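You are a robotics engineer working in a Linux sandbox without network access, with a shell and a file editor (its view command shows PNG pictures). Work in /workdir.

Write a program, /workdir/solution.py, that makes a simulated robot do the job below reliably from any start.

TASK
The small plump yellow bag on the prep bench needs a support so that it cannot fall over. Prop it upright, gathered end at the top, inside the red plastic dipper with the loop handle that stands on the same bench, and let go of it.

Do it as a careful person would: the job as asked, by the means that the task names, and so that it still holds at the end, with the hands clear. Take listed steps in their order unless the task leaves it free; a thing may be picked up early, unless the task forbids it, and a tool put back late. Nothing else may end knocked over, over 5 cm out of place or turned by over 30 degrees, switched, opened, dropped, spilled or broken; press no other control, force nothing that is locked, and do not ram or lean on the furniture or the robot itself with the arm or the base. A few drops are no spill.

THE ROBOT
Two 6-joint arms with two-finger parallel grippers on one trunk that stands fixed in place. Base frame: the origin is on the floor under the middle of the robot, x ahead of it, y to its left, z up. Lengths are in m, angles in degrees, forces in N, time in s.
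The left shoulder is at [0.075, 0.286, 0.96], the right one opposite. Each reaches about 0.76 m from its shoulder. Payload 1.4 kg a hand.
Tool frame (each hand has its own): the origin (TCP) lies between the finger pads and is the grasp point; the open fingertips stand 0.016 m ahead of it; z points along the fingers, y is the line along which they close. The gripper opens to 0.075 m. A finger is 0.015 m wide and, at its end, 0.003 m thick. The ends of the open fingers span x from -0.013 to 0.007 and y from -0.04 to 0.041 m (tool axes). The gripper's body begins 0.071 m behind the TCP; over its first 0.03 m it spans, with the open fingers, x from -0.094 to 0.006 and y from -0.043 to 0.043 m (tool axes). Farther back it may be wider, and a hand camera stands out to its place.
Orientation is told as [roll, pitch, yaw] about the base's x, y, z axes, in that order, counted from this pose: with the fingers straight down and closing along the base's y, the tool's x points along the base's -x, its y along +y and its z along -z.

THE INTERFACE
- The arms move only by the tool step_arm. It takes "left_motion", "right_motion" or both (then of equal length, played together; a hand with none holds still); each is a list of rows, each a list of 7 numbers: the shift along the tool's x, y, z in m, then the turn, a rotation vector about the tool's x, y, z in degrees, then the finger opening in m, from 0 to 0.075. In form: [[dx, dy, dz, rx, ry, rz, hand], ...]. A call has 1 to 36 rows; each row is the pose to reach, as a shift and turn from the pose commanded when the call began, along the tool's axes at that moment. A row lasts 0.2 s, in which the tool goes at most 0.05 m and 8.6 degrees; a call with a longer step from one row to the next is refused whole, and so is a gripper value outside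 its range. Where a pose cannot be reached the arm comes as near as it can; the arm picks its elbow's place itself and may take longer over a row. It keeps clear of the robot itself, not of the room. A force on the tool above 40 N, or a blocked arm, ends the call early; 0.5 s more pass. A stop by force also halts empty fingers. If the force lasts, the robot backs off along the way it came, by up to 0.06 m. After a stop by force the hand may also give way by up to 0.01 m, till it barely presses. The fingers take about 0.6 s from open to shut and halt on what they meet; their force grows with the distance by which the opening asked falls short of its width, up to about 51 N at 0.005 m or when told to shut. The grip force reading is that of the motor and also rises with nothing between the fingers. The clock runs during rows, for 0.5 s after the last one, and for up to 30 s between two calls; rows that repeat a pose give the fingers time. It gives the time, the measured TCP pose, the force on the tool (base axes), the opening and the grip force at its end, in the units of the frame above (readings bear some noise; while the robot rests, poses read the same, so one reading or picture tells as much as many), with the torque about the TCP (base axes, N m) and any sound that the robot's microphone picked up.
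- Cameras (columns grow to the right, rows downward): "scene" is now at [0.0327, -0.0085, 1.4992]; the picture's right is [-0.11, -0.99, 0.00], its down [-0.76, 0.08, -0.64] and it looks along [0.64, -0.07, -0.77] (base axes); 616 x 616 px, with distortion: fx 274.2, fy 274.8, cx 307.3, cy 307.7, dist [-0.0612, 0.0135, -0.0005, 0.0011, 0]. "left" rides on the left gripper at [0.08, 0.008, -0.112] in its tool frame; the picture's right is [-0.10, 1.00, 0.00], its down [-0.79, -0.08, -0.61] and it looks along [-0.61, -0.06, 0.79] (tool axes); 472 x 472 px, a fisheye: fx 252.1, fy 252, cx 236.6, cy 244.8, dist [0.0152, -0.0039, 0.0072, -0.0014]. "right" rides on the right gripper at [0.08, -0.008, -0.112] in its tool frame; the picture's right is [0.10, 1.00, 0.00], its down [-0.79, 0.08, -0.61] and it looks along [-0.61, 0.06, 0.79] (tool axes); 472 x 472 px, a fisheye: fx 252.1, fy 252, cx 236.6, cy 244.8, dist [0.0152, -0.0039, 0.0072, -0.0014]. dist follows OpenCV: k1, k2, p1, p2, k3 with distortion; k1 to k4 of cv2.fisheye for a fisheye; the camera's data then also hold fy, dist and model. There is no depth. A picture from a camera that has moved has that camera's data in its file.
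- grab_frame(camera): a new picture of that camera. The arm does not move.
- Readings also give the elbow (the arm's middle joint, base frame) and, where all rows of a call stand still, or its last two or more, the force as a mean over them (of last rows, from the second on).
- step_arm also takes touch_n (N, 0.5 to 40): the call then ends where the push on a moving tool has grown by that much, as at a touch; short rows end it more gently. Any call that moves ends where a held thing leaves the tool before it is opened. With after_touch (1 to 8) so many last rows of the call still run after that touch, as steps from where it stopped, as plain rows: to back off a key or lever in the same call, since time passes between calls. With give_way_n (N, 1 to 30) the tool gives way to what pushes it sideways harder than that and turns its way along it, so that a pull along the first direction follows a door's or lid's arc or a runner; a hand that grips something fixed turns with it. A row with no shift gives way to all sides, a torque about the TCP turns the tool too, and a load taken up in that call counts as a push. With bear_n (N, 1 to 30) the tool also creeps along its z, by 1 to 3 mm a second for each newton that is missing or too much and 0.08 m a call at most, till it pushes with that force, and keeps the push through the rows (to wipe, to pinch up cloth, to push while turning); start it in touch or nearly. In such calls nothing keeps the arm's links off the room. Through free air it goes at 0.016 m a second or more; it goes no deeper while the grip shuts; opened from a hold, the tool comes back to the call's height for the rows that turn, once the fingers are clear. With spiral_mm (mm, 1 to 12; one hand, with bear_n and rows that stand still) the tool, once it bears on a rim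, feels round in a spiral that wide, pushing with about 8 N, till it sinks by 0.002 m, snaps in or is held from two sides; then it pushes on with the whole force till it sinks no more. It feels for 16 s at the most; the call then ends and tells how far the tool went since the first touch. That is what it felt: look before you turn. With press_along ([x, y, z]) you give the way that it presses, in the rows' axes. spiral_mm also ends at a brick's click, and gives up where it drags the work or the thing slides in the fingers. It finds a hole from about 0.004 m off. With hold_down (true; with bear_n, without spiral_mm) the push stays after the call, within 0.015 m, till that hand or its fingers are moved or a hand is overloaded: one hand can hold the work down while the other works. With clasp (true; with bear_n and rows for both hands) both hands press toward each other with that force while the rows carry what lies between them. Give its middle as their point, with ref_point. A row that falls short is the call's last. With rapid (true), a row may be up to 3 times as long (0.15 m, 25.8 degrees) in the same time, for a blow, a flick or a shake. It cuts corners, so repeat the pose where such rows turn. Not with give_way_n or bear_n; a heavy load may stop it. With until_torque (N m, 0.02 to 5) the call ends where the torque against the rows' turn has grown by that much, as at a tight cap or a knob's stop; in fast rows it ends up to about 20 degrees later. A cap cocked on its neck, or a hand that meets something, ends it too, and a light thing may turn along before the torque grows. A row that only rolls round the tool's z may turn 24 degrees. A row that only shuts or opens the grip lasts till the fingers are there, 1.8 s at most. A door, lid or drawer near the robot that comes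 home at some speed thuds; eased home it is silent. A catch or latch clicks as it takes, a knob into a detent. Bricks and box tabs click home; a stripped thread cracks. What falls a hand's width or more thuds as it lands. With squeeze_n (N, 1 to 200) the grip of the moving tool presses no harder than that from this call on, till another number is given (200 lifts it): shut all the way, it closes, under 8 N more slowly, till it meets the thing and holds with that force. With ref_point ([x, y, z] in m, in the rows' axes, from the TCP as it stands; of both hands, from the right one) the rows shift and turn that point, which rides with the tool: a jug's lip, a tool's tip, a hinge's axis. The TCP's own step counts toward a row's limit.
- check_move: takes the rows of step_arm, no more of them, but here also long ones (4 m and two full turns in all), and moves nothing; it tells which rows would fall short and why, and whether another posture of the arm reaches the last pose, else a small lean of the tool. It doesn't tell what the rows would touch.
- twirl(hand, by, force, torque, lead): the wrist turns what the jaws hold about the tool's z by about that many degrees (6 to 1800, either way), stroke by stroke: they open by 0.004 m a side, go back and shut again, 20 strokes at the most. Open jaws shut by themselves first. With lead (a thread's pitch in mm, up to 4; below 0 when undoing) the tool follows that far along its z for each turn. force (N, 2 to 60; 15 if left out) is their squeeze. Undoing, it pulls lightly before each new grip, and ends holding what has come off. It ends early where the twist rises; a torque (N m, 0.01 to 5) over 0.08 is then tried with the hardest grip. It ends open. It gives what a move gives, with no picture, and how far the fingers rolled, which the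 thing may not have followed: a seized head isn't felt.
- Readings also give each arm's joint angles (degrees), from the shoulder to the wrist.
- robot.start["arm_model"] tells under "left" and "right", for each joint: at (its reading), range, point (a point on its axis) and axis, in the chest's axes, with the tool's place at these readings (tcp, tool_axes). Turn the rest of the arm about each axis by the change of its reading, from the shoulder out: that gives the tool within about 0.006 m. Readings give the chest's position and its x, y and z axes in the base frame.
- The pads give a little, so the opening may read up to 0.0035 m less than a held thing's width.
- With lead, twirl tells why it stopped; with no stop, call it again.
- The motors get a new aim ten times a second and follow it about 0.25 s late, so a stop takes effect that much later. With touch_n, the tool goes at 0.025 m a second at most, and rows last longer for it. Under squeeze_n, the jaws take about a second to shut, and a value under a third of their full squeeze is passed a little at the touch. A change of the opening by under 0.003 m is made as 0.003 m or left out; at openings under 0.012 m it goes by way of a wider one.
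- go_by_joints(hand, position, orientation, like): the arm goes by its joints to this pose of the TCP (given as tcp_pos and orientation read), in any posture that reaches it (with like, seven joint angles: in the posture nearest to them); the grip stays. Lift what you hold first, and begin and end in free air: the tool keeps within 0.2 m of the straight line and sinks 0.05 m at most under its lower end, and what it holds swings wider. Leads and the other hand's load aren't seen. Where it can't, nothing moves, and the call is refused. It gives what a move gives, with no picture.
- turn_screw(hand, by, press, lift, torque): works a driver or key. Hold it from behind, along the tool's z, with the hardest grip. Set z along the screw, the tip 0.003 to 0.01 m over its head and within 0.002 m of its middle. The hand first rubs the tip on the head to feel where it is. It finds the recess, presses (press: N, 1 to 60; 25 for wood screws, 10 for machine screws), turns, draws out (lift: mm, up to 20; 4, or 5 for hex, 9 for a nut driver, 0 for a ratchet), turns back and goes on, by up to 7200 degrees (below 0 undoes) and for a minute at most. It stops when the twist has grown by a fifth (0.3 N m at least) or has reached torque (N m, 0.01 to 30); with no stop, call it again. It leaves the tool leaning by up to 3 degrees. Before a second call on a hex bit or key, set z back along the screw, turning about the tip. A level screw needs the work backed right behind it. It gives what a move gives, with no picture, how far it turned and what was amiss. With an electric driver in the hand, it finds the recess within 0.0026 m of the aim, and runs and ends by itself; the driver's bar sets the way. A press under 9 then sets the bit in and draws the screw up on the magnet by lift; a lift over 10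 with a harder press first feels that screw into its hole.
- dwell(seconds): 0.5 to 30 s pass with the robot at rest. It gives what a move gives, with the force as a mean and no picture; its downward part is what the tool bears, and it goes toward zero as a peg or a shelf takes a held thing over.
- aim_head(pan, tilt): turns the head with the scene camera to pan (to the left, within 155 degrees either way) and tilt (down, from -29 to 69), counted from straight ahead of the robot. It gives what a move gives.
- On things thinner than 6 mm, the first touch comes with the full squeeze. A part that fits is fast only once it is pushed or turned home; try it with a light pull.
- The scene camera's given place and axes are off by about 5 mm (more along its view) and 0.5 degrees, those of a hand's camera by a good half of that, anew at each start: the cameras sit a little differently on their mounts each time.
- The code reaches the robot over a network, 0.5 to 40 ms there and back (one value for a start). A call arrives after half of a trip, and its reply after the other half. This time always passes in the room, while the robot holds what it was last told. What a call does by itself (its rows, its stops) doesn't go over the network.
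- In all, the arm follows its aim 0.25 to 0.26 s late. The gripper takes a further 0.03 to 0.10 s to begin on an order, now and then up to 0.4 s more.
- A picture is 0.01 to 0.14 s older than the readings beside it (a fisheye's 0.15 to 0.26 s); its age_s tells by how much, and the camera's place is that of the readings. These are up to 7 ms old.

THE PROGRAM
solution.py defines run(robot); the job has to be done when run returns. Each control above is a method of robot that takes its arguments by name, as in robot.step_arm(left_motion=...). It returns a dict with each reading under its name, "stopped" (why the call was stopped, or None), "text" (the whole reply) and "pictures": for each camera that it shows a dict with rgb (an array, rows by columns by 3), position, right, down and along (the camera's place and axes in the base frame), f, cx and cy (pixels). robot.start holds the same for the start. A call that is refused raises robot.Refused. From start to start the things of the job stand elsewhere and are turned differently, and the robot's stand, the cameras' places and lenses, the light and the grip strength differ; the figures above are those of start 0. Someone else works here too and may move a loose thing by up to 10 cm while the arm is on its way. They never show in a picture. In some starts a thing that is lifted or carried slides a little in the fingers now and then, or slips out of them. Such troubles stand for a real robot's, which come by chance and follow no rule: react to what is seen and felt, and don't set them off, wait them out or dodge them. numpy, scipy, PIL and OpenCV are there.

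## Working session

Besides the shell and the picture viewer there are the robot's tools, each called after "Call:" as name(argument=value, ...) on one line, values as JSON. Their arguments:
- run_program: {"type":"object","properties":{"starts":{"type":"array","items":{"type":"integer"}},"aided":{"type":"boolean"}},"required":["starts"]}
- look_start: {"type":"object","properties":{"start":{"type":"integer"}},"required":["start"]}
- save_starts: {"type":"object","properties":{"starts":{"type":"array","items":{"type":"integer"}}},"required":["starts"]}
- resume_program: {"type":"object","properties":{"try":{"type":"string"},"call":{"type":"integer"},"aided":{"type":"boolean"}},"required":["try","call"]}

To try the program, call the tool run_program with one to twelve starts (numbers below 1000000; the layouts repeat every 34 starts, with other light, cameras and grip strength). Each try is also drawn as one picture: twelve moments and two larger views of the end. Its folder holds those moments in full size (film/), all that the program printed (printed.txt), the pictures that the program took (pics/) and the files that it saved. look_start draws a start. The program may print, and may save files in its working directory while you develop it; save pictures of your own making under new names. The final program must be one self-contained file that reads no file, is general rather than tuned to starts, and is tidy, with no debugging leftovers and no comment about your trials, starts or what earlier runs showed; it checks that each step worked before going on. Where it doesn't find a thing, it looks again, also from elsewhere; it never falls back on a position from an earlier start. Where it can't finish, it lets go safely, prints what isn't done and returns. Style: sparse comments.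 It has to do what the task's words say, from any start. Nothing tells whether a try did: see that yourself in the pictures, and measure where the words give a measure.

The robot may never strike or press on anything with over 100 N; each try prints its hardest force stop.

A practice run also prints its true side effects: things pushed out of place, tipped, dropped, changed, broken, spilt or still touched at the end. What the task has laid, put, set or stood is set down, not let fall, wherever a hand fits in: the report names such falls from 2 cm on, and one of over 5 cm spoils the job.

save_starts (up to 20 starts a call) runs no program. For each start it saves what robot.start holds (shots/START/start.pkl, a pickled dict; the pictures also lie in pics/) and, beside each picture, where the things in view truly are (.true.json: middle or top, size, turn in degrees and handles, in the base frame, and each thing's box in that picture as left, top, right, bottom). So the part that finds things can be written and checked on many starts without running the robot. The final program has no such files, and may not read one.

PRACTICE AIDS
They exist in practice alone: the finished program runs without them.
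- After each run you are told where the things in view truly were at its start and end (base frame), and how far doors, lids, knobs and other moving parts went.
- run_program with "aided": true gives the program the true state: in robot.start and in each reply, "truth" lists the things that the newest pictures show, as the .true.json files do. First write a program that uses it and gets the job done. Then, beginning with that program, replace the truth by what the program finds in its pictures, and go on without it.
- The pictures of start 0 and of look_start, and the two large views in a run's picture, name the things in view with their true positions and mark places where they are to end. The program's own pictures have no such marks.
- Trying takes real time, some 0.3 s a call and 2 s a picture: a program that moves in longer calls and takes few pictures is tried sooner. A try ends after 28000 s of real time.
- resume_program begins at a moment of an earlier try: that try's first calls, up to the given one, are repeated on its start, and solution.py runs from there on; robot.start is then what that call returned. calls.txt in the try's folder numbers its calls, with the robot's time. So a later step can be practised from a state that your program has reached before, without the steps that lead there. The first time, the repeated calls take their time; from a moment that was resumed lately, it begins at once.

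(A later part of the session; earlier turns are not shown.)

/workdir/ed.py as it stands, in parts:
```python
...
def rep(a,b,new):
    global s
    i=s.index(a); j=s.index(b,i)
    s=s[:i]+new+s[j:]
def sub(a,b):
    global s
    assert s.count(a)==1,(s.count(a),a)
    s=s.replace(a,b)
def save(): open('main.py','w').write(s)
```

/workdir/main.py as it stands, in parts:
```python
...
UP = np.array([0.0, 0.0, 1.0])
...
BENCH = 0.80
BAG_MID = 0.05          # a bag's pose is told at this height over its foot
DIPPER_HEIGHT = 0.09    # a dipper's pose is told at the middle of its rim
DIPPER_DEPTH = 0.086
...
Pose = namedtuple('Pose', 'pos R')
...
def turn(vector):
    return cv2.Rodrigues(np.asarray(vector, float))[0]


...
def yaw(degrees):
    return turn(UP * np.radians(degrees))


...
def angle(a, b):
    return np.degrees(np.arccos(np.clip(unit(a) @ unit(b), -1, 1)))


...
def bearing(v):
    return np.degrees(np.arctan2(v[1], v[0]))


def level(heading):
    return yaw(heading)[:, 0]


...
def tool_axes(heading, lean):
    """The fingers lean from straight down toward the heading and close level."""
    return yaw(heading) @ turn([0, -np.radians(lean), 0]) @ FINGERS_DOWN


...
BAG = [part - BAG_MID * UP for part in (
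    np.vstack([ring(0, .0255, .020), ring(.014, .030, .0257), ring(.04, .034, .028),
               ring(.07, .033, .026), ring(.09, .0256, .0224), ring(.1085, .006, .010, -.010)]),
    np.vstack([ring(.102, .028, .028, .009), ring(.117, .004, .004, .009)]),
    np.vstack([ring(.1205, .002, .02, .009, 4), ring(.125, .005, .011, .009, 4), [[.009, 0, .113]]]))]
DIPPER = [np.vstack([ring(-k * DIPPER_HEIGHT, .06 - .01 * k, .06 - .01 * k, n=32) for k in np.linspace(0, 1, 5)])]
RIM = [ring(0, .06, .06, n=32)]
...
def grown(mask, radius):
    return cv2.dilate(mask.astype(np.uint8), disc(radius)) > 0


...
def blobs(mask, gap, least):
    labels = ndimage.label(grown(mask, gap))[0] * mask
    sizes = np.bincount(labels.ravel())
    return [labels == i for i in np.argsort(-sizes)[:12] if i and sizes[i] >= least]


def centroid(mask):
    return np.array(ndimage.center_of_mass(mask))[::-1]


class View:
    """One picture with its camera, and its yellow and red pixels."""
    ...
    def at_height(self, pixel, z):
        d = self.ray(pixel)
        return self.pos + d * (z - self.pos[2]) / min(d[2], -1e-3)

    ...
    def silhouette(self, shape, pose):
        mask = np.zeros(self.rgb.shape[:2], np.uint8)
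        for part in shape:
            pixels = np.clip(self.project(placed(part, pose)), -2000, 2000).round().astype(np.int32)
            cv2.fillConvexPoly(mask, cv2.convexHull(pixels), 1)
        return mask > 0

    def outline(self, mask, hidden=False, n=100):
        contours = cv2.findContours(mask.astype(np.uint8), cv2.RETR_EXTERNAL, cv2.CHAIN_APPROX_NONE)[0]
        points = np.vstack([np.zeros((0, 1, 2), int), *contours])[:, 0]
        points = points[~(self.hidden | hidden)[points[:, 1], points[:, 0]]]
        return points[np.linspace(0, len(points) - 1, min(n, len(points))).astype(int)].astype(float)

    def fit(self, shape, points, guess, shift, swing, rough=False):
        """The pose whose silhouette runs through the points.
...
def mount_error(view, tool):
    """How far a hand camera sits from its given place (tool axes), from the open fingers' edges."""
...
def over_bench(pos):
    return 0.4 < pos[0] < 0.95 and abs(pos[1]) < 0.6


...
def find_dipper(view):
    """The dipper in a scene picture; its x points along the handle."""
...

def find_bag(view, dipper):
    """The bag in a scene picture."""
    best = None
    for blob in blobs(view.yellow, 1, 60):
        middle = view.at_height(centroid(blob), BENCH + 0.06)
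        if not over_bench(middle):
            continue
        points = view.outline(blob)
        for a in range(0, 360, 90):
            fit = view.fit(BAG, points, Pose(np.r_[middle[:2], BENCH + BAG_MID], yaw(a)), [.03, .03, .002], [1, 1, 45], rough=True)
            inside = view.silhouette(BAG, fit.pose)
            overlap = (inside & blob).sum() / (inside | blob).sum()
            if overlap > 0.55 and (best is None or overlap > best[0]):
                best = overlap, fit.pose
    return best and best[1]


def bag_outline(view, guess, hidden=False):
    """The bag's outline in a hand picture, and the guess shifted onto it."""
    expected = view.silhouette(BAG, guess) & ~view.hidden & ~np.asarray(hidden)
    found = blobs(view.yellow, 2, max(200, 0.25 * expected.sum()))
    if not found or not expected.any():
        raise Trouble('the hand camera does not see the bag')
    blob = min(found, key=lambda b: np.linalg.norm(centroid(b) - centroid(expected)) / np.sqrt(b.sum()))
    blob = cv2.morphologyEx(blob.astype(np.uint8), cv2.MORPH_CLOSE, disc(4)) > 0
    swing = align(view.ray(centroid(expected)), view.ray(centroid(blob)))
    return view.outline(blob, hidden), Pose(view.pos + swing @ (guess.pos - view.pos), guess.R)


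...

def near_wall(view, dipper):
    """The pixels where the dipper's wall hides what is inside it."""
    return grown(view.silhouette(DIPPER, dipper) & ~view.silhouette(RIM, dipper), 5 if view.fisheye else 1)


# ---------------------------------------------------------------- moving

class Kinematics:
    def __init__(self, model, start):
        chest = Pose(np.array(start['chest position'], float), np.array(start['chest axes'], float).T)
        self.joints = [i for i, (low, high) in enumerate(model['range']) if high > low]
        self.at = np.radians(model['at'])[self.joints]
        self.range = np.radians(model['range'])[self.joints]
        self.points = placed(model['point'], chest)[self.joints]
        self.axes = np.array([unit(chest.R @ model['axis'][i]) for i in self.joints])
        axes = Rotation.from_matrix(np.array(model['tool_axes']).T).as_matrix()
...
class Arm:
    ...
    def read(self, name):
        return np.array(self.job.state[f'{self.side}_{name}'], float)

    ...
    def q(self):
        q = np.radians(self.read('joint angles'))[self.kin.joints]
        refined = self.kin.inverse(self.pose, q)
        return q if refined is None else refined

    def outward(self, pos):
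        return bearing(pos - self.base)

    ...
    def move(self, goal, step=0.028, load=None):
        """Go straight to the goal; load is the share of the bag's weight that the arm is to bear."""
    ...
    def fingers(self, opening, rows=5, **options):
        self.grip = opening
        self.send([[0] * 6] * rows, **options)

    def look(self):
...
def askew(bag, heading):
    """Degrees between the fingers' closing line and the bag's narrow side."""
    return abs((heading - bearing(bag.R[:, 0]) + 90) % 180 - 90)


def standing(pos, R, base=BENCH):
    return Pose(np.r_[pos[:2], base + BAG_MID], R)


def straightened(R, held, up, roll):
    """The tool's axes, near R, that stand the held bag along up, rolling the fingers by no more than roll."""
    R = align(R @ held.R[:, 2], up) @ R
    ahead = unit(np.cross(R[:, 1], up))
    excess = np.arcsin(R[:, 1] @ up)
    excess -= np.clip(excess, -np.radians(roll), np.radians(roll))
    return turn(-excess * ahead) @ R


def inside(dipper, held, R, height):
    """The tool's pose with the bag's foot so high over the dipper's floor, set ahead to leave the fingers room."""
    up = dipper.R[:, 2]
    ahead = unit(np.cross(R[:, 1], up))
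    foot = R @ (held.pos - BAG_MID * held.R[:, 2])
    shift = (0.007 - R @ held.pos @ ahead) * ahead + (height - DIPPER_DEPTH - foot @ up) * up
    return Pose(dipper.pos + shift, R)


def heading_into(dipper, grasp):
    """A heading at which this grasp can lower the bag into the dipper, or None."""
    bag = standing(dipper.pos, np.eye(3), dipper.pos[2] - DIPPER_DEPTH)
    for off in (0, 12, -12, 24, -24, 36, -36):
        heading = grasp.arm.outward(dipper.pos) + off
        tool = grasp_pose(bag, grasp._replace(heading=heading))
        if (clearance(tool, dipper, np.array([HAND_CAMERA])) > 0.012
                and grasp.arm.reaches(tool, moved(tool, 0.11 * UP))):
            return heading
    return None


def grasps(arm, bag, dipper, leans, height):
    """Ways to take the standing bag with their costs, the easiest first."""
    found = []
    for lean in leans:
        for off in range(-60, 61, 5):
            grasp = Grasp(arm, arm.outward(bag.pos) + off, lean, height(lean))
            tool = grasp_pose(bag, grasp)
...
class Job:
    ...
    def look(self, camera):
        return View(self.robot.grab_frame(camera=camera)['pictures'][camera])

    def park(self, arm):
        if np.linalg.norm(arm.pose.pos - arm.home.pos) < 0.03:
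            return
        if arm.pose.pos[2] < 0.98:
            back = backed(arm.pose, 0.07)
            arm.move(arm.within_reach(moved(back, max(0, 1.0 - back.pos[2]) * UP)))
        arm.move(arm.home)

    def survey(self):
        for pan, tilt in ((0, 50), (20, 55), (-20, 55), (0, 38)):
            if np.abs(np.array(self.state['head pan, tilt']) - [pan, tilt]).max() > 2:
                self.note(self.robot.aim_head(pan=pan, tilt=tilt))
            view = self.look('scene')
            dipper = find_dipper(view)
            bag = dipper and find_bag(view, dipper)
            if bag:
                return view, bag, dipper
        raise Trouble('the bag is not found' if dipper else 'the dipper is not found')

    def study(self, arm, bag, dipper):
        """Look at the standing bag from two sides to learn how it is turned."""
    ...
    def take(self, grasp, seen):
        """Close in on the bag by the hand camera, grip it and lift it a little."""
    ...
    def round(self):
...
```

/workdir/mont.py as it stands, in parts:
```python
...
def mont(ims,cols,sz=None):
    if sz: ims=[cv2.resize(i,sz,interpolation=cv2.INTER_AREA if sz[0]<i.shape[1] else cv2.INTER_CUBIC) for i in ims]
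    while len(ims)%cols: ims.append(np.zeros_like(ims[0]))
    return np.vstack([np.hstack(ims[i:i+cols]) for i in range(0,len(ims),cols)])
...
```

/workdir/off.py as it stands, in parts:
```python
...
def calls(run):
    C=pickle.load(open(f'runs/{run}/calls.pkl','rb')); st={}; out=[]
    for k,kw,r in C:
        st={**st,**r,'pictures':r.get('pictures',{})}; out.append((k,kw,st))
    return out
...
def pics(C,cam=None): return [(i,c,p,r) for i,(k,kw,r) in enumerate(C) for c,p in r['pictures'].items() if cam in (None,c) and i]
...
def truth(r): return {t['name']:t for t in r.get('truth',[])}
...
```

```bash
cd /workdir && ls; echo; cat dbg.py; echo ------; cat drop.py; echo ------; cat ed.py; echo ------; cat off.py; echo -----; cat show.py; echo ----; cat hv.py; ls runs
```

```text
calls.py
cam.py
data.py
dbg.py
dist.py
drop.py
ed.py
hull.py
hv.py
jl.py
l2.py
learn.py
learn2.py
learn3.py
learn4.py
learn5.py
lib.py
main.py
mont.py
off.py
pics
reach.py
rel.py
rel2.py
runs
shots
show.py
side.py
solution.py
start0
sv.py
t1.py
t10.py
t2.py
t3.py
t4.py
t5.py
t6.py
t7.py
t8.py
t9.py
tab.py
tdz.py
v
vis.py
x1.py
x2.py
x3.py



import pickle, traceback
class Spy:
    def __init__(self, robot):
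        self._r = robot; self.calls = []; self.notes = []
    def __getattr__(self, k):
        v = getattr(self._r, k)
        if k in ('start', 'Refused') or not callable(v): return v
        def f(**kw):
            r = v(**kw); self.calls.append((k, kw, dict(r))); return r
        return f
    def save(self):
        pickle.dump([('start', {}, dict(self._r.start))] + self.calls, open('calls.pkl', 'wb'))
        pickle.dump(self.notes, open('notes.pkl', 'wb'))
_run = run
def _plain(x):
    if isinstance(x, Arm): return x.side
    if isinstance(x, (View, Job)): return None
    if isinstance(x, np.ndarray) and x.size > 50: return None
    if isinstance(x, (tuple, list)): return [_plain(y) for y in x]
    return None if callable(x) else x
def run(robot):
    spy = Spy(robot)
    def wrap(owner, name):
        fn = owner[name] if isinstance(owner, dict) else getattr(owner, name)
        def g(*a, **k):
            n0 = len(spy.calls)
            try: out = fn(*a, **k)
            except Exception as e:
                spy.notes.append((name, n0, len(spy.calls), _plain(a), 'EXC ' + str(e), None)); raise
            if name == 'touch_down' and 'truth' in robot.start: spy.grab_frame(camera='left' if a[1].side == 'right' else 'right')
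            spy.notes.append((name, n0, len(spy.calls), _plain(a), _plain(out), _plain(a[1].held) if name == 'check_hold' else None)); return out
        if isinstance(owner, dict): owner[name] = g
        else: setattr(owner, name, g)
    for n in ('sight_bag', 'sight_dipper', 'find_bag', 'find_dipper', 'mount_error'): wrap(globals(), n)
    for n in ('check_hold', 'touch_down', 'take', 'let_go'): wrap(Job, n)
    wrap(Arm, 'move')
    try: _run(spy)
    finally:
        spy.grab_frame(camera='scene'); spy.save()
------

_send = Arm.send
def _send2(self, rows, **options):
    rng = np.random.default_rng(int(self.job.robot.start['left_tcp_pos'][1] * 1e6) % 9973)
    if self.held and len(rows) > 12 and not getattr(self.job, 'dropped', 0) and self.load:
        self.job.dropped = 1
        k = int(rng.uniform(0.0, 0.85) * (len(rows) - 3)); print('drop at row', k, 'of', len(rows))
        full = [[float(x) for x in (*r, 0.066 if k <= i < k + 4 else 0.0)] for i, r in enumerate(rows)]
        self.job.note(self.job.robot.step_arm(**{self.side + '_motion': full}))
        return _send(self, [[0] * 6] * 4)
    return _send(self, rows, **options)
Arm.send = _send2
------
s=open('main.py').read()
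def rep(a,b,new):
    global s
    i=s.index(a); j=s.index(b,i)
    s=s[:i]+new+s[j:]
def sub(a,b):
    global s
    assert s.count(a)==1,(s.count(a),a)
    s=s.replace(a,b)
def save(): open('main.py','w').write(s)
------
import pickle,glob,sys,time
from main import *
from mont import mont
def calls(run):
    C=pickle.load(open(f'runs/{run}/calls.pkl','rb')); st={}; out=[]
    for k,kw,r in C:
        st={**st,**r,'pictures':r.get('pictures',{})}; out.append((k,kw,st))
    return out
def notes(run): return pickle.load(open(f'runs/{run}/notes.pkl','rb'))
def pics(C,cam=None): return [(i,c,p,r) for i,(k,kw,r) in enumerate(C) for c,p in r['pictures'].items() if cam in (None,c) and i]
def label(p,t):
    im=p['rgb'][::-1,::-1,::-1].copy() if p['model']=='fisheye' else p['rgb'][150:450,150:450,::-1].copy()
    im=cv2.resize(im,(472,472)); cv2.putText(im,str(t),(10,30),0,0.9,(0,255,255),2); return im
def tool(r,s): return Pose(np.array(r[s+'_tcp_pos']),Rotation.from_euler('xyz', r[s+'_orientation'], degrees=True).as_matrix() @ FINGERS_DOWN)
def truth(r): return {t['name']:t for t in r.get('truth',[])}
class Fake:
    def __init__(s,start): s.start=start
-----
from off import *
run=sys.argv[1]; C=calls(run); N=notes(run)
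lo=int(sys.argv[2]) if len(sys.argv)>2 else 0; hi=int(sys.argv[3]) if len(sys.argv)>3 else 9999
def fp(p):
    if p is None or isinstance(p,str): return str(p)
    pos,R=p; return f'{(np.array(pos)*1000).round().astype(int)} yaw {bearing(R[:,0]):.0f} tilt {angle(R[:,2],UP):.1f}'
for name,n0,n1,a,out,ex in N:
    if not lo<=n1<=hi: continue
    r=C[n1][2]
    if name=='move':
        g=Pose(*a[1]); t=tool(r,a[0]); T=truth(r)
        print(n1,f"t{r['t']:.0f} move {a[0][0]} goal {(g.pos*1000).round().astype(int)} h{bearing(g.R[:,2]):.0f} l{angle(g.R[:,2],-UP):.0f} err {((t.pos-g.pos)*1000).round(1)} {np.degrees(np.linalg.norm(turn_vector(t.R@g.R.T))):.1f}deg F {r[a[0]+'_wrist_force']} op {r[a[0]+'_opening']} g {r[a[0]+'_grasp_force']}",out or '')
    elif name in('sight_bag','find_bag','sight_dipper','find_dipper'):
        T=truth(r).get('mung bean packet' if 'bag' in name else 'dipper')
        print(n1,name,fp(out),'| true',T and (T.get('centre',T.get('top')),T['yaw'],T.get('tilt')))
    elif name=='check_hold':
        h=ex and Pose(*ex); T=truth(r).get('mung bean packet')
        print(n1,name,out or '',h and ((h.pos*1000).round(),round(angle(h.R[:,2],-np.eye(3)[2]),1), fp(compose(tool(r,a[1]),h))),'| true',T and (T['centre'],T['yaw'],T.get('tilt')))
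    elif name=='mount_error': print(n1,name,(out*1000).round(1))
    else: print(n1,name,out)
----
from off import *
run=sys.argv[1]; C=calls(run); N=notes(run); lo=int(sys.argv[2]); hi=int(sys.argv[3]) if len(sys.argv)>3 else 999
mounts=dict(zip(('left','right'),[n[4] for n in N if n[0]=='mount_error']))
ims=[]
for i,c,p,r in pics(C):
    if not lo<=i<=hi or c=='scene': continue
    v=View(p); t=tool(r,c); v.pos=v.pos+t.R@mounts[c]; im=v.rgb[:,:,::-1].copy()
    cv2.drawContours(im,cv2.findContours(v.yellow.astype(np.uint8),1,1)[0],-1,(255,0,0),1)
    for name,n0,n1,a,out,ex in N:
        if n1!=i: continue
        pose=None
        if name=='check_hold' and ex: pose,shape=compose(t,Pose(*ex)),BAG
        if name=='sight_bag' and not isinstance(out,str): pose,shape=Pose(*out),BAG
        if name=='sight_dipper' and not isinstance(out,str): pose,shape=Pose(*out),DIPPER
        if pose: cv2.drawContours(im,cv2.findContours(v.silhouette(shape,pose).astype(np.uint8),1,1)[0],-1,(0,255,0) if shape is DIPPER else (0,0,255),1)
    im=im[::-1,::-1].copy(); cv2.putText(im,str(i),(10,30),0,0.9,(0,255,255),2); ims.append(im)
cv2.imwrite('v/m1.png',mont(ims[:12],4))
002_start3
003_start0
003_start1
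003_start10
003_start11
003_start12
003_start14
003_start17
003_start2
003_start5
003_start7
004_start0
004_start12
005_start0
005_start12
006_start1
006_start2
006_start3
006_start4
006_start5
006_start6
007_start10
007_start11
007_start13
007_start14
007_start15
007_start16
007_start17
007_start18
007_start19
007_start7
007_start8
007_start9
008_start34
008_start35
008_start36
008_start37
008_start38
008_start39
008_start40
008_start41
008_start42
008_start43
008_start44
008_start45
009_start36
009_start37
009_start39
010_start3400
010_start3436
010_start3471
010_start3507
010_start3548
010_start3583
010_start3618
010_start3653
010_start3688
010_start3723
010_start3758
010_start3793
011_start12
011_start14
011_start15
011_start18
011_start19
011_start2
011_start3
011_start4
011_start6
011_start7
011_start8
011_start9
```

```bash
cd /workdir && sed -n 760,813p main.py; cat runs/011_start2/calls.txt | tail -12; cat runs/011_start2/printed.txt; ls runs/011_start2; cat mont.py
```

```text
            raise Trouble('the bag does not come to rest over the dipper')
        R = goal.R
        for height in (0.05, 0.014):
            arm.move(inside(seen, arm.held, R, height), 0.01)
            seen = sight_dipper(arm.look(), seen)
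        self.touch_down(arm, inside(seen, arm.held, R, 0))
        self.let_go(arm, arm.read('opening') + 0.013)

    def round(self):
        view, bag, dipper = self.survey()
        arm = min(self.arms, key=lambda arm: apart(arm.base, bag.pos))
        bag, seen = self.study(arm, bag, dipper)
        cost, grasp = direct_grasp(self.arms, bag, dipper)
        stop = None
        if cost > 40:
            for _, first in grasps(arm, bag, dipper, (50, 58, 66), lambda lean: 0.066):
                stop = way_point(self.arms, first, bag, dipper, bare_spots(view, dipper, bag))
                if stop:
                    grasp = first
                break
        if grasp is None:
            raise Trouble('no hand can take the bag')
        print('plan', grasp.arm.side, round(grasp.heading), grasp.lean, round(askew(bag, grasp.heading)), round(min(cost, 999)), stop and stop[0].round(2))
        if grasp.arm is not arm:
            self.park(arm)
            arm, seen = grasp.arm, moved(bag, 0.015 * UP)
        level_z = self.take(grasp, seen)
        if stop:
            self.put_on_bench(grasp, *stop, level_z)
        else:
            self.put_in_dipper(grasp, dipper, level_z)
        return not stop

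    def work(self):
        for arm in self.arms:
            self.park(arm)
            arm.mount = mount_error(arm.look(), arm.pose)
        for _ in range(4):
            done = False
            try:
                done = self.round()
            except Trouble as trouble:
                print(self.state['t'], trouble)
                done = any(arm.held for arm in self.arms)
            for arm in self.arms:
                if arm.grip < OPEN:
                    self.let_go(arm)
                self.park(arm)
            if done:
                return


def run(robot):
    Job(robot).work()
23 29.5 s step_arm
24 29.5 s grab_frame
25 31.9 s step_arm
26 31.9 s grab_frame
27 35.9 s step_arm
28 38.2 s step_arm
29 38.2 s grab_frame
30 40.2 s step_arm
31 42.4 s step_arm
32 43.3 s step_arm
33 48.0 s step_arm
34 48.0 s grab_frame
plan right 1 45 15 2 None
drop at row 10 of 17
38.2 the bag is not in the fingers
calls.pkl
calls.txt
film
film.png
notes.pkl
pics
printed.txt
solution.py
import sys,cv2,numpy as np
def mont(ims,cols,sz=None):
    if sz: ims=[cv2.resize(i,sz,interpolation=cv2.INTER_AREA if sz[0]<i.shape[1] else cv2.INTER_CUBIC) for i in ims]
    while len(ims)%cols: ims.append(np.zeros_like(ims[0]))
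    return np.vstack([np.hstack(ims[i:i+cols]) for i in range(0,len(ims),cols)])
if __name__=='__main__':
    out,cols,w=sys.argv[1],int(sys.argv[2]),int(sys.argv[3])
    cv2.imwrite(out,mont([cv2.imread(f) for f in sys.argv[4:]],cols,(w,w)))
```

```bash
cd /workdir && cat > l3.py <<'E'
from off import *
ims=[]
for s in (2,3,4,6,7,8,9,12,14,15,18,19):
    C=calls(f'011_start{s}'); r=C[-1][2]; T=truth(r)
    print(s,len(C),T.get('mung bean packet'),T.get('dipper',{}).get('top'),r['head pan, tilt'])
    p=r['pictures']['scene']; im=p['rgb'][170:400,170:450,::-1].copy(); im=cv2.resize(im,None,fx=1.7,fy=1.7,interpolation=cv2.INTER_CUBIC); cv2.putText(im,str(s),(10,30),0,0.9,(0,255,255),2); ims.append(im)
cv2.imwrite('v/m1.png',mont(ims,4))
E
python3 l3.py
```

```text
2 35 {'name': 'mung bean packet', 'centre': [0.481, 0.011, 0.825], 'size': [0.07, 0.06, 0.115], 'yaw': 96.0, 'tilt': 92, 'foot_top_z': [0.78, 0.87]} [0.499, 0.12, 0.804] [0.1, 50.0]
3 52 {'name': 'mung bean packet', 'centre': [0.607, 0.099, 0.861], 'size': [0.07, 0.06, 0.115], 'yaw': 174.0, 'tilt': 0, 'foot_top_z': [0.804, 0.919]} [0.599, 0.101, 0.804] [0.0, 49.9]
4 37 {'name': 'mung bean packet', 'centre': [0.641, 0.046, 0.825], 'size': [0.07, 0.06, 0.115], 'yaw': 106.0, 'tilt': 92, 'foot_top_z': [0.78, 0.871]} [0.548, 0.101, 0.804] [0.0, 50.0]
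6 35 {'name': 'mung bean packet', 'centre': [0.489, -0.037, 0.825], 'size': [0.07, 0.06, 0.115], 'yaw': -126.0, 'tilt': 96, 'foot_top_z': [0.775, 0.874]} [0.557, 0.127, 0.804] [-0.1, 50.1]
7 54 {'name': 'mung bean packet', 'centre': [0.589, 0.019, 0.861], 'size': [0.07, 0.06, 0.115], 'yaw': -23.0, 'tilt': 0, 'foot_top_z': [0.804, 0.919]} None [0.0, 49.9]
8 35 {'name': 'mung bean packet', 'centre': [0.582, 0.04, 0.825], 'size': [0.07, 0.06, 0.115], 'yaw': 94.0, 'tilt': 92, 'foot_top_z': [0.78, 0.87]} [0.553, 0.128, 0.804] [0.1, 50.1]
9 39 {'name': 'mung bean packet', 'centre': [0.659, 0.007, 0.825], 'size': [0.07, 0.06, 0.115], 'yaw': 102.0, 'tilt': 92, 'foot_top_z': [0.78, 0.871]} [0.622, 0.088, 0.804] [0.0, 49.9]
12 37 {'name': 'mung bean packet', 'centre': [0.425, -0.196, 0.028], 'size': [0.07, 0.06, 0.115], 'yaw': 10.0, 'tilt': 93, 'foot_top_z': [-0.01, 0.066]} None [-0.1, 50.0]
14 35 {'name': 'mung bean packet', 'centre': [0.707, -0.025, 0.825], 'size': [0.07, 0.06, 0.115], 'yaw': -31.0, 'tilt': 95, 'foot_top_z': [0.779, 0.871]} None [0.1, 50.1]
15 37 {'name': 'mung bean packet', 'centre': [0.57, -0.291, 0.825], 'size': [0.07, 0.06, 0.115], 'yaw': 153.0, 'tilt': 92, 'foot_top_z': [0.78, 0.87]} [0.525, 0.103, 0.804] [0.0, 50.0]
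18 35 {'name': 'mung bean packet', 'centre': [0.52, 0.047, 0.829], 'size': [0.07, 0.06, 0.115], 'yaw': 70.0, 'tilt': 94, 'foot_top_z': [0.782, 0.876]} [0.577, 0.114, 0.804] [0.0, 49.9]
19 39 {'name': 'mung bean packet', 'centre': [0.774, -0.001, 0.831], 'size': [0.07, 0.06, 0.115], 'yaw': -77.0, 'tilt': 85, 'foot_top_z': [0.78, 0.882]} None [-0.1, 49.9]
```

View /workdir/v/m1.png

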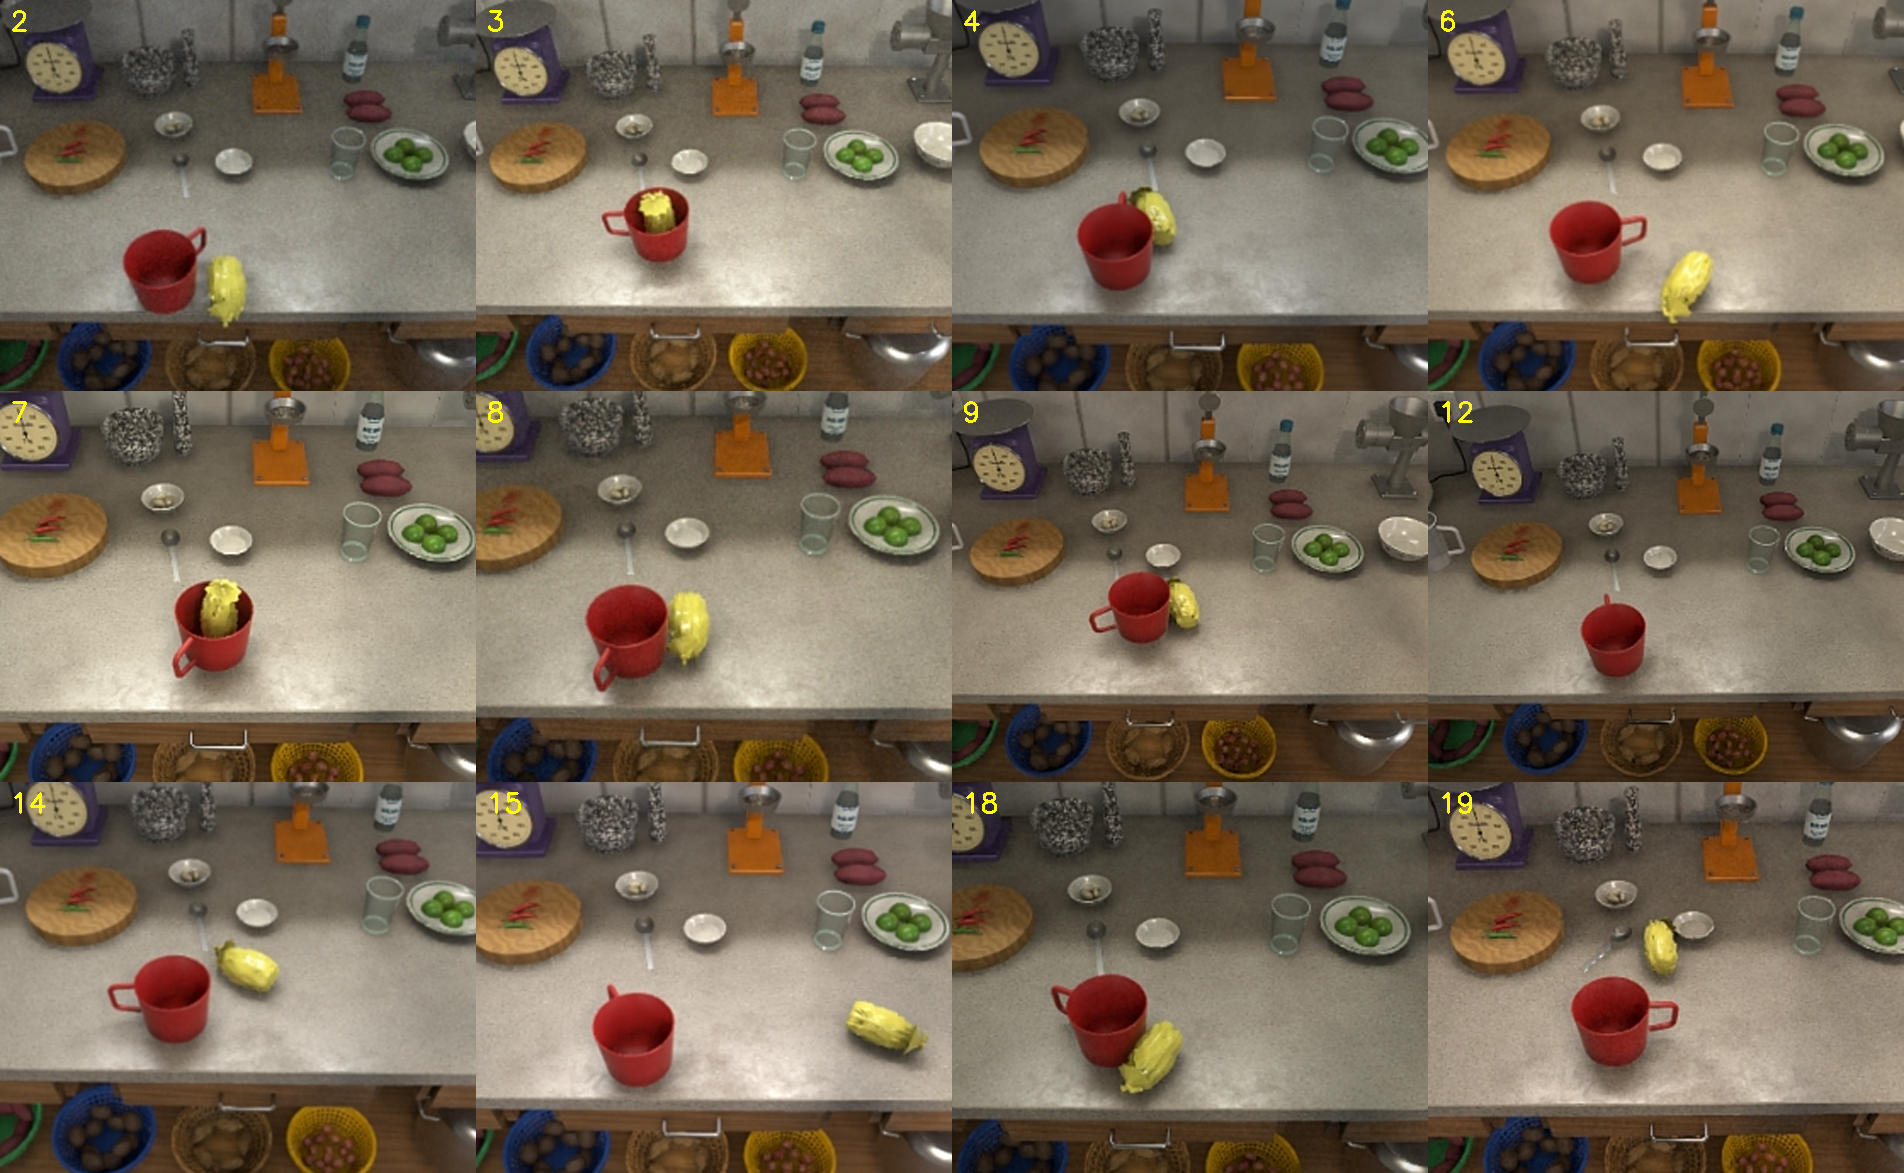

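```bash
cd /workdir && cp main.py main_v1.py && cat > e.py <<'E'
from ed import *
rep('def find_bag(view, dipper):','def bag_outline(', '''def standing(pos, R, base=BENCH):
    return Pose(np.r_[pos[:2], base + BAG_MID], R)


def lying(pos, heading, side):
    """The bag on one of its flat sides, with the gathered end toward the heading."""
    return Pose(np.r_[pos[:2], BENCH + BAG_THICK / 2], yaw(heading) @ turn([0, np.pi / 2, 0]) @ yaw(90 * side))


def tilt(bag):
    return angle(bag.R[:, 2], UP)


def near_wall(view, dipper):
    """The pixels where the dipper's wall hides what is inside it."""
    return grown(view.silhouette(DIPPER, dipper) & ~view.silhouette(RIM, dipper), 5 if view.fisheye else 1)


def likeliest(view, blob, guesses, hidden, shift, swing):
    """The bag's pose that covers the blob best, and how well."""
    points = view.outline(blob, hidden)
    options = []
    for guess in guesses:
        pose = view.fit(BAG, points, guess, shift, swing, rough=True).pose
        inside = view.silhouette(BAG, pose)
        options.append(((inside & blob).sum() / ((inside & ~hidden) | blob).sum(), pose))
    return max(options, key=lambda o: o[0])


def find_bag(view, dipper):
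    """The bag in a scene picture: standing on the bench, lying there, or in the dipper."""
    options = [(0.55, None)]
    body = view.silhouette(DIPPER, dipper)
    for blob in blobs(view.yellow, 1, 60):
        middle = view.at_height(centroid(blob), BENCH + 0.06)
        if not over_bench(middle):
            continue
        if view.silhouette(RIM, dipper)[blob].mean() > 0.3:
            guesses = [standing(dipper.pos, yaw(a), dipper.pos[2] - DIPPER_DEPTH) for a in range(0, 360, 90)]
            options.append(likeliest(view, blob, guesses, near_wall(view, dipper), [.01, .01, .003], [8, 8, 45]))
            continue
        hidden = grown(body, 2)
        guesses = [standing(middle, yaw(a)) for a in range(0, 360, 90)]
        options.append(likeliest(view, blob, guesses, hidden, [.03, .03, .002], [1, 1, 45]))
        middle = view.at_height(centroid(blob), BENCH + BAG_THICK / 2)
        guesses = [lying(middle, a, side) for a in range(0, 360, 45) for side in (-1, 1)]
        options.append(likeliest(view, blob, guesses, hidden, [.03, .03, .002], [3, 3, 20]))
    global OPT; OPT = options
    return max(options, key=lambda o: o[0])[1]


''')
rep('''def near_wall(view, dipper):
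    """The pixels where the dipper's wall hides what is inside it."""
    return grown(view.silhouette(DIPPER, dipper) & ~view.silhouette(RIM, dipper), 5 if view.fisheye else 1)


# ---------------------------------------------------------------- moving''','class Kinematics','''# ---------------------------------------------------------------- moving

''') if False else None
a='''def near_wall(view, dipper):
    """The pixels where the dipper's wall hides what is inside it."""
    return grown(view.silhouette(DIPPER, dipper) & ~view.silhouette(RIM, dipper), 5 if view.fisheye else 1)


# ---------------------------------------------------------------- moving'''
sub(a,'# ---------------------------------------------------------------- moving')
sub('''def standing(pos, R, base=BENCH):
    return Pose(np.r_[pos[:2], base + BAG_MID], R)


def straightened''','def straightened')
sub('DIPPER_HEIGHT = 0.09 ','BAG_THICK = 0.056\nDIPPER_HEIGHT = 0.09 ')
save()
E
python3 e.py; ls shots | tr '\n' ' '; cat > t11.py <<'E'
from off import *
import main,json,os
from multiprocessing import Pool
def one(a):
    name,p,T=a
    v=View(p); t0=time.time(); d=find_dipper(v); b=d and find_bag(v,d); dt=time.time()-t0
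    s=' | '.join(f'{o:.2f} t{tilt(q):.0f} h{bearing(q.R[:,2]):.0f}' for o,q in main.OPT[1:]) if d else ''
    return f"{name} {dt:.1f}s {b and (b.pos*1000).round()} {s}  true {T and (T['centre'],T['tilt'],T['yaw'])}"
J=[]
if sys.argv[1]=='end':
  for r in sorted(glob.glob('runs/01[01]_*')+glob.glob('runs/008_*')):
    C=calls(r[5:]); J.append((r[5:],C[-1][2]['pictures']['scene'],truth(C[-1][2]).get('mung bean packet')))
else:
  for r in sorted(glob.glob('runs/01[01]_*')+glob.glob('runs/00[78]_*')):
    C=calls(r[5:]); i,c,p,st=pics(C,'scene')[0]; J.append((r[5:],p,truth(st).get('mung bean packet')))
with Pool(4) as P:
    for l in P.map(one,J): print(l)
E
nproc; python3 t11.py end; python3 t11.py start
```

```text
0 1 10 11 12 13 14 15 16 17 18 19 2 3 4 5 6 7 8 9 2
008_start34 0.4s [569. 126. 854.] 0.91 t31 h-145  true None
008_start35 0.5s [625. 175. 853.] 0.89 t29 h-177  true None
008_start36 0.3s [552.  99. 851.] 0.88 t7 h176  true None
008_start37 0.4s [622. 111. 855.] 0.90 t27 h176  true None
008_start38 0.4s [573. 101. 853.] 0.89 t20 h-178  true None
008_start39 0.3s [558. 144. 854.] 0.88 t29 h-148  true None
008_start40 0.2s [575. 146. 854.] 0.89 t40 h-166  true None
008_start41 0.2s [604.  22. 854.] 0.89 t14 h-167  true None
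008_start42 1.4s [569. 104. 851.] 0.91 t34 h-165 | 0.07 t1 h11 | 0.07 t91 h-124  true None
008_start43 0.4s [659.  95. 854.] 0.86 t33 h176  true None
008_start44 0.4s [664. 197. 855.] 0.88 t19 h178  true None
008_start45 0.4s [607. 159. 855.] 0.91 t30 h-175  true None
010_start3400 0.2s [572. 122. 855.] 0.90 t28 h-146  true ([0.559, 0.124, 0.861], 0, -38.0)
010_start3436 0.5s [543.  79. 852.] 0.88 t22 h-163  true ([0.529, 0.082, 0.861], 0, -6.0)
010_start3471 0.3s [627. 105. 853.] 0.89 t37 h-170  true ([0.604, 0.102, 0.861], 0, 172.0)
010_start3507 0.4s [565. 135. 853.] 0.89 t30 h-147  true ([0.548, 0.138, 0.861], 0, -30.0)
010_start3548 0.2s [568.  86. 851.] 0.89 t22 h179  true ([0.547, 0.092, 0.861], 0, -157.0)
010_start3583 0.4s [636. 132. 855.] 0.88 t16 h-153  true ([0.615, 0.13, 0.861], 0, -31.0)
010_start3618 0.2s [647. 106. 855.] 0.89 t15 h145  true ([0.619, 0.1, 0.861], 0, 60.0)
010_start3653 0.2s [534. 111. 850.] 0.93 t35 h-158  true ([0.528, 0.108, 0.861], 0, -124.0)
010_start3688 0.1s [559. 261. 855.] 0.88 t30 h-135  true ([0.544, 0.26, 0.861], 0, -40.0)
010_start3723 0.4s [640. 146. 856.] 0.87 t25 h180  true ([0.625, 0.145, 0.861], 0, 154.0)
010_start3758 0.4s [597.  91. 856.] 0.90 t19 h-176  true ([0.577, 0.097, 0.861], 0, -143.0)
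010_start3793 0.3s [591.  86. 853.] 0.93 t32 h-171  true ([0.587, 0.085, 0.861], 0, -127.0)
011_start12 0.0s None   true ([0.425, -0.196, 0.028], 93, 10.0)
011_start14 1.5s [707. -24. 829.] 0.51 t1 h106 | 0.90 t90 h57  true ([0.707, -0.025, 0.825], 95, -31.0)
011_start15 1.5s [ 576. -272.  828.] 0.45 t0 h128 | 0.91 t92 h-121  true ([0.57, -0.291, 0.825], 92, 153.0)
011_start18 0.8s [524.  48. 828.] 0.77 t3 h-88 | 0.93 t91 h155  true ([0.52, 0.047, 0.829], 94, 70.0)
011_start19 1.1s [778.   3. 828.] 0.90 t2 h109 | 0.90 t94 h-180  true ([0.774, -0.001, 0.831], 85, -77.0)
011_start2 0.8s [452.  11. 853.] 0.92 t3 h-42 | 0.92 t92 h-174  true ([0.481, 0.011, 0.825], 92, 96.0)
011_start3 0.5s [628. 100. 855.] 0.88 t38 h-175  true ([0.607, 0.099, 0.861], 0, 174.0)
011_start4 1.1s [607.  54. 850.] 0.93 t1 h96 | 0.92 t91 h13  true ([0.641, 0.046, 0.825], 92, 106.0)
011_start6 1.1s [493. -42. 829.] 0.79 t4 h-85 | 0.88 t93 h149  true ([0.489, -0.037, 0.825], 96, -126.0)
011_start7 0.3s [618.  22. 853.] 0.90 t12 h-166  true ([0.589, 0.019, 0.861], 0, -23.0)
011_start8 1.2s [601.  34. 828.] 0.92 t3 h-23 | 0.92 t91 h-175  true ([0.582, 0.04, 0.825], 92, 94.0)
011_start9 0.6s [657.   7. 828.] 0.85 t2 h115 | 0.92 t89 h14  true ([0.659, 0.007, 0.825], 92, 102.0)
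007_start10 1.5s [ 585. -103.  851.] 0.94 t1 h-14 | 0.88 t85 h1  true ([0.585, -0.105, 0.857], 0, 35.0)
007_start11 1.6s [698. -58. 851.] 0.91 t1 h81 | 0.86 t93 h-176  true ([0.689, -0.054, 0.857], 0, 175.0)
007_start13 1.2s [ 590. -134.  851.] 0.93 t0 h-7 | 0.91 t88 h-16  true ([0.582, -0.131, 0.857], 0, -83.0)
007_start14 0.7s [ 650. -184.  851.] 0.94 t1 h-44 | 0.92 t81 h-15  true ([0.645, -0.189, 0.857], 0, 40.0)
007_start15 0.8s [ 660. -193.  850.] 0.94 t1 h161 | 0.93 t88 h-17  true ([0.653, -0.203, 0.857], 0, -124.0)
007_start16 0.8s [601. -85. 850.] 0.93 t0 h169 | 0.92 t89 h157  true ([0.599, -0.092, 0.857], 0, -105.0)
007_start17 1.6s [636. -91. 851.] 0.93 t1 h63 | 0.92 t87 h-6  true ([0.63, -0.089, 0.857], 0, 97.0)
007_start18 1.8s [ 590. -129.  850.] 0.91 t1 h86 | 0.87 t84 h162  true ([0.593, -0.132, 0.857], 0, -166.0)
007_start19 1.7s [ 673. -134.  830.] 0.93 t0 h93 | 0.93 t87 h-11  true ([0.648, -0.13, 0.857], 0, -107.0)
007_start7 1.7s [ 516. -135.  852.] 0.92 t4 h-46 | 0.86 t87 h152  true ([0.508, -0.139, 0.857], 0, -53.0)
007_start8 1.6s [ 637. -162.  850.] 0.91 t1 h65 | 0.89 t90 h160  true ([0.623, -0.154, 0.857], 0, -165.0)
007_start9 1.0s [563. -84. 851.] 0.92 t1 h51 | 0.87 t84 h165  true ([0.556, -0.084, 0.857], 0, -155.0)
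008_start34 0.6s [ 532. -180.  850.] 0.92 t1 h-35 | 0.90 t91 h148  true None
008_start35 1.2s [ 625. -192.  850.] 0.92 t1 h100 | 0.92 t90 h153  true None
008_start36 2.4s [ 640. -187.  852.] 0.91 t3 h-18 | 0.84 t98 h156 | 0.09 t0 h33 | 0.10 t91 h-123  true None
008_start37 0.9s [516. -58. 850.] 0.91 t1 h81 | 0.83 t79 h-178  true None
008_start38 1.2s [504. -61. 850.] 0.91 t1 h138 | 0.86 t75 h165  true None
008_start39 1.2s [ 509. -113.  851.] 0.92 t1 h-93 | 0.90 t97 h-18  true None
008_start40 1.6s [ 654. -230.  829.] 0.93 t1 h-136 | 0.93 t88 h-20  true None
008_start41 1.5s [ 508. -138.  852.] 0.92 t4 h-38 | 0.88 t89 h152  true None
008_start42 1.9s [ 618. -158.  850.] 0.92 t1 h80 | 0.88 t88 h160  true None
008_start43 1.6s [569. -86. 850.] 0.91 t1 h71 | 0.87 t97 h-6  true None
008_start44 1.2s [ 589. -100.  851.] 0.94 t0 h13 | 0.88 t94 h171  true None
008_start45 0.6s [692. -58. 850.] 0.92 t1 h71 | 0.86 t92 h-176  true None
010_start3400 1.2s [ 534. -184.  851.] 0.93 t1 h5 | 0.90 t92 h148  true ([0.534, -0.179, 0.857], 0, -66.0)
010_start3436 1.8s [ 631. -188.  851.] 0.92 t2 h-110 | 0.86 t99 h156  true ([0.631, -0.185, 0.857], 0, -25.0)
010_start3471 2.0s [523. -61. 850.] 0.90 t2 h99 | 0.82 t78 h-178  true ([0.516, -0.061, 0.857], 0, 155.0)
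010_start3507 1.8s [ 507. -118.  851.] 0.91 t1 h-69 | 0.89 t97 h-17  true ([0.508, -0.113, 0.857], 0, -96.0)
010_start3548 1.9s [ 540. -187.  850.] 0.88 t1 h99 | 0.82 t82 h156  true ([0.536, -0.18, 0.857], 0, 177.0)
010_start3583 1.2s [ 578. -133.  850.] 0.91 t0 h177 | 0.91 t89 h-17  true ([0.582, -0.131, 0.857], 0, -83.0)
010_start3618 0.6s [ 650. -190.  851.] 0.95 t0 h-7 | 0.92 t83 h-14  true ([0.645, -0.189, 0.857], 0, 40.0)
010_start3653 0.8s [ 671. -204.  829.] 0.92 t1 h102 | 0.94 t87 h-18  true ([0.653, -0.203, 0.857], 0, -124.0)
010_start3688 0.5s [601. -95. 851.] 0.93 t0 h-83 | 0.92 t91 h-9  true ([0.599, -0.092, 0.857], 0, -105.0)
010_start3723 1.6s [626. -94. 851.] 0.93 t1 h54 | 0.92 t88 h-6  true ([0.63, -0.089, 0.857], 0, 97.0)
010_start3758 1.9s [ 599. -140.  850.] 0.93 t1 h74 | 0.87 t87 h163  true ([0.593, -0.132, 0.857], 0, -166.0)
010_start3793 1.6s [ 644. -125.  850.] 0.94 t0 h164 | 0.93 t87 h-12  true ([0.648, -0.13, 0.857], 0, -107.0)
011_start12 0.7s [ 541. -180.  850.] 0.90 t1 h73 | 0.83 t96 h-16  true ([0.536, -0.18, 0.857], 0, 177.0)
011_start14 0.9s [ 649. -184.  852.] 0.96 t1 h-40 | 0.92 t82 h-15  true ([0.645, -0.189, 0.857], 0, 40.0)
011_start15 1.7s [ 684. -201.  829.] 0.92 t1 h165 | 0.93 t88 h-18  true ([0.653, -0.203, 0.857], 0, -124.0)
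011_start18 1.2s [ 590. -129.  850.] 0.91 t2 h105 | 0.86 t83 h162  true ([0.593, -0.132, 0.857], 0, -166.0)
011_start19 0.6s [ 649. -129.  851.] 0.93 t0 h-61 | 0.92 t87 h-11  true ([0.648, -0.13, 0.857], 0, -107.0)
011_start2 1.1s [ 632. -186.  850.] 0.91 t1 h76 | 0.84 t100 h164  true ([0.631, -0.185, 0.857], 0, -25.0)
011_start3 1.8s [521. -65. 851.] 0.91 t2 h74 | 0.82 t81 h-178  true ([0.516, -0.061, 0.857], 0, 155.0)
011_start4 0.7s [514. -57. 850.] 0.92 t1 h163 | 0.87 t73 h165  true ([0.51, -0.067, 0.857], 0, -146.0)
011_start6 0.6s [ 628. -232.  851.] 0.95 t0 h-52 | 0.94 t86 h-21  true ([0.626, -0.229, 0.857], 0, -127.0)
011_start7 0.8s [ 516. -135.  852.] 0.93 t4 h-46 | 0.87 t88 h153  true ([0.508, -0.139, 0.857], 0, -53.0)
011_start8 0.6s [ 636. -162.  850.] 0.92 t1 h80 | 0.89 t89 h160  true ([0.623, -0.154, 0.857], 0, -165.0)
011_start9 0.6s [563. -84. 851.] 0.92 t1 h51 | 0.87 t84 h165  true ([0.556, -0.084, 0.857], 0, -155.0)
```

```bash
cd /workdir && cat > x4.py <<'E'


def run(robot):
    job = Job(robot)
    for arm in job.arms:
        job.park(arm)
        arm.mount = mount_error(arm.look(), arm.pose)
    view = job.look('scene'); dipper = find_dipper(view)
    T = [t for t in robot.start['truth'] if 'mung' in t['name']][0]
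    bag = standing(np.array(T['centre']), np.eye(3))
    arm = job.arms[1]
    bag, seen = job.study(arm, bag, dipper)
    H = {0: 0.080, 1: 0.088, 2: 0.096}[int(T['centre'][0] * 1000) % 3]
    cost, grasp = next(grasps(arm, bag, dipper, (68,), lambda lean: H))
    print('height', H, 'askew', askew(bag, grasp.heading))
    def tell(s):
        r = robot.grab_frame(camera='right')
        T = [t for t in r['truth'] if 'mung' in t['name']][0]
        print(s, 'lean', round(angle(arm.pose.R[:, 2], -UP)), 'tilt', T['tilt'], 'centre', T['centre'], 'tcp', arm.pose.pos, 'open', arm.read('opening'), 'f', arm.read('grasp_force'))
    try: job.take(grasp, seen)
    except Trouble as t: print(t)
    tell('lifted')
    pos = arm.pose.pos; pos[:2] = arm.base[:2] + 0.5 * level(arm.outward(pos))[:2]
    h = arm.outward(pos)
    arm.move(Pose(pos, tool_axes(h, 68)), 0.015); tell('near')
    arm.move(Pose(pos - 0.02 * UP, tool_axes(h, 18)), 0.015); tell('pitched')
    for n in (10, 7, 5, 4, 3, 2, 1):
        arm.fingers(0.0, 8, squeeze_n=n); tell(f'squeeze {n}')
E
cat main.py x4.py > solution.py
```

```text
(no output)
```

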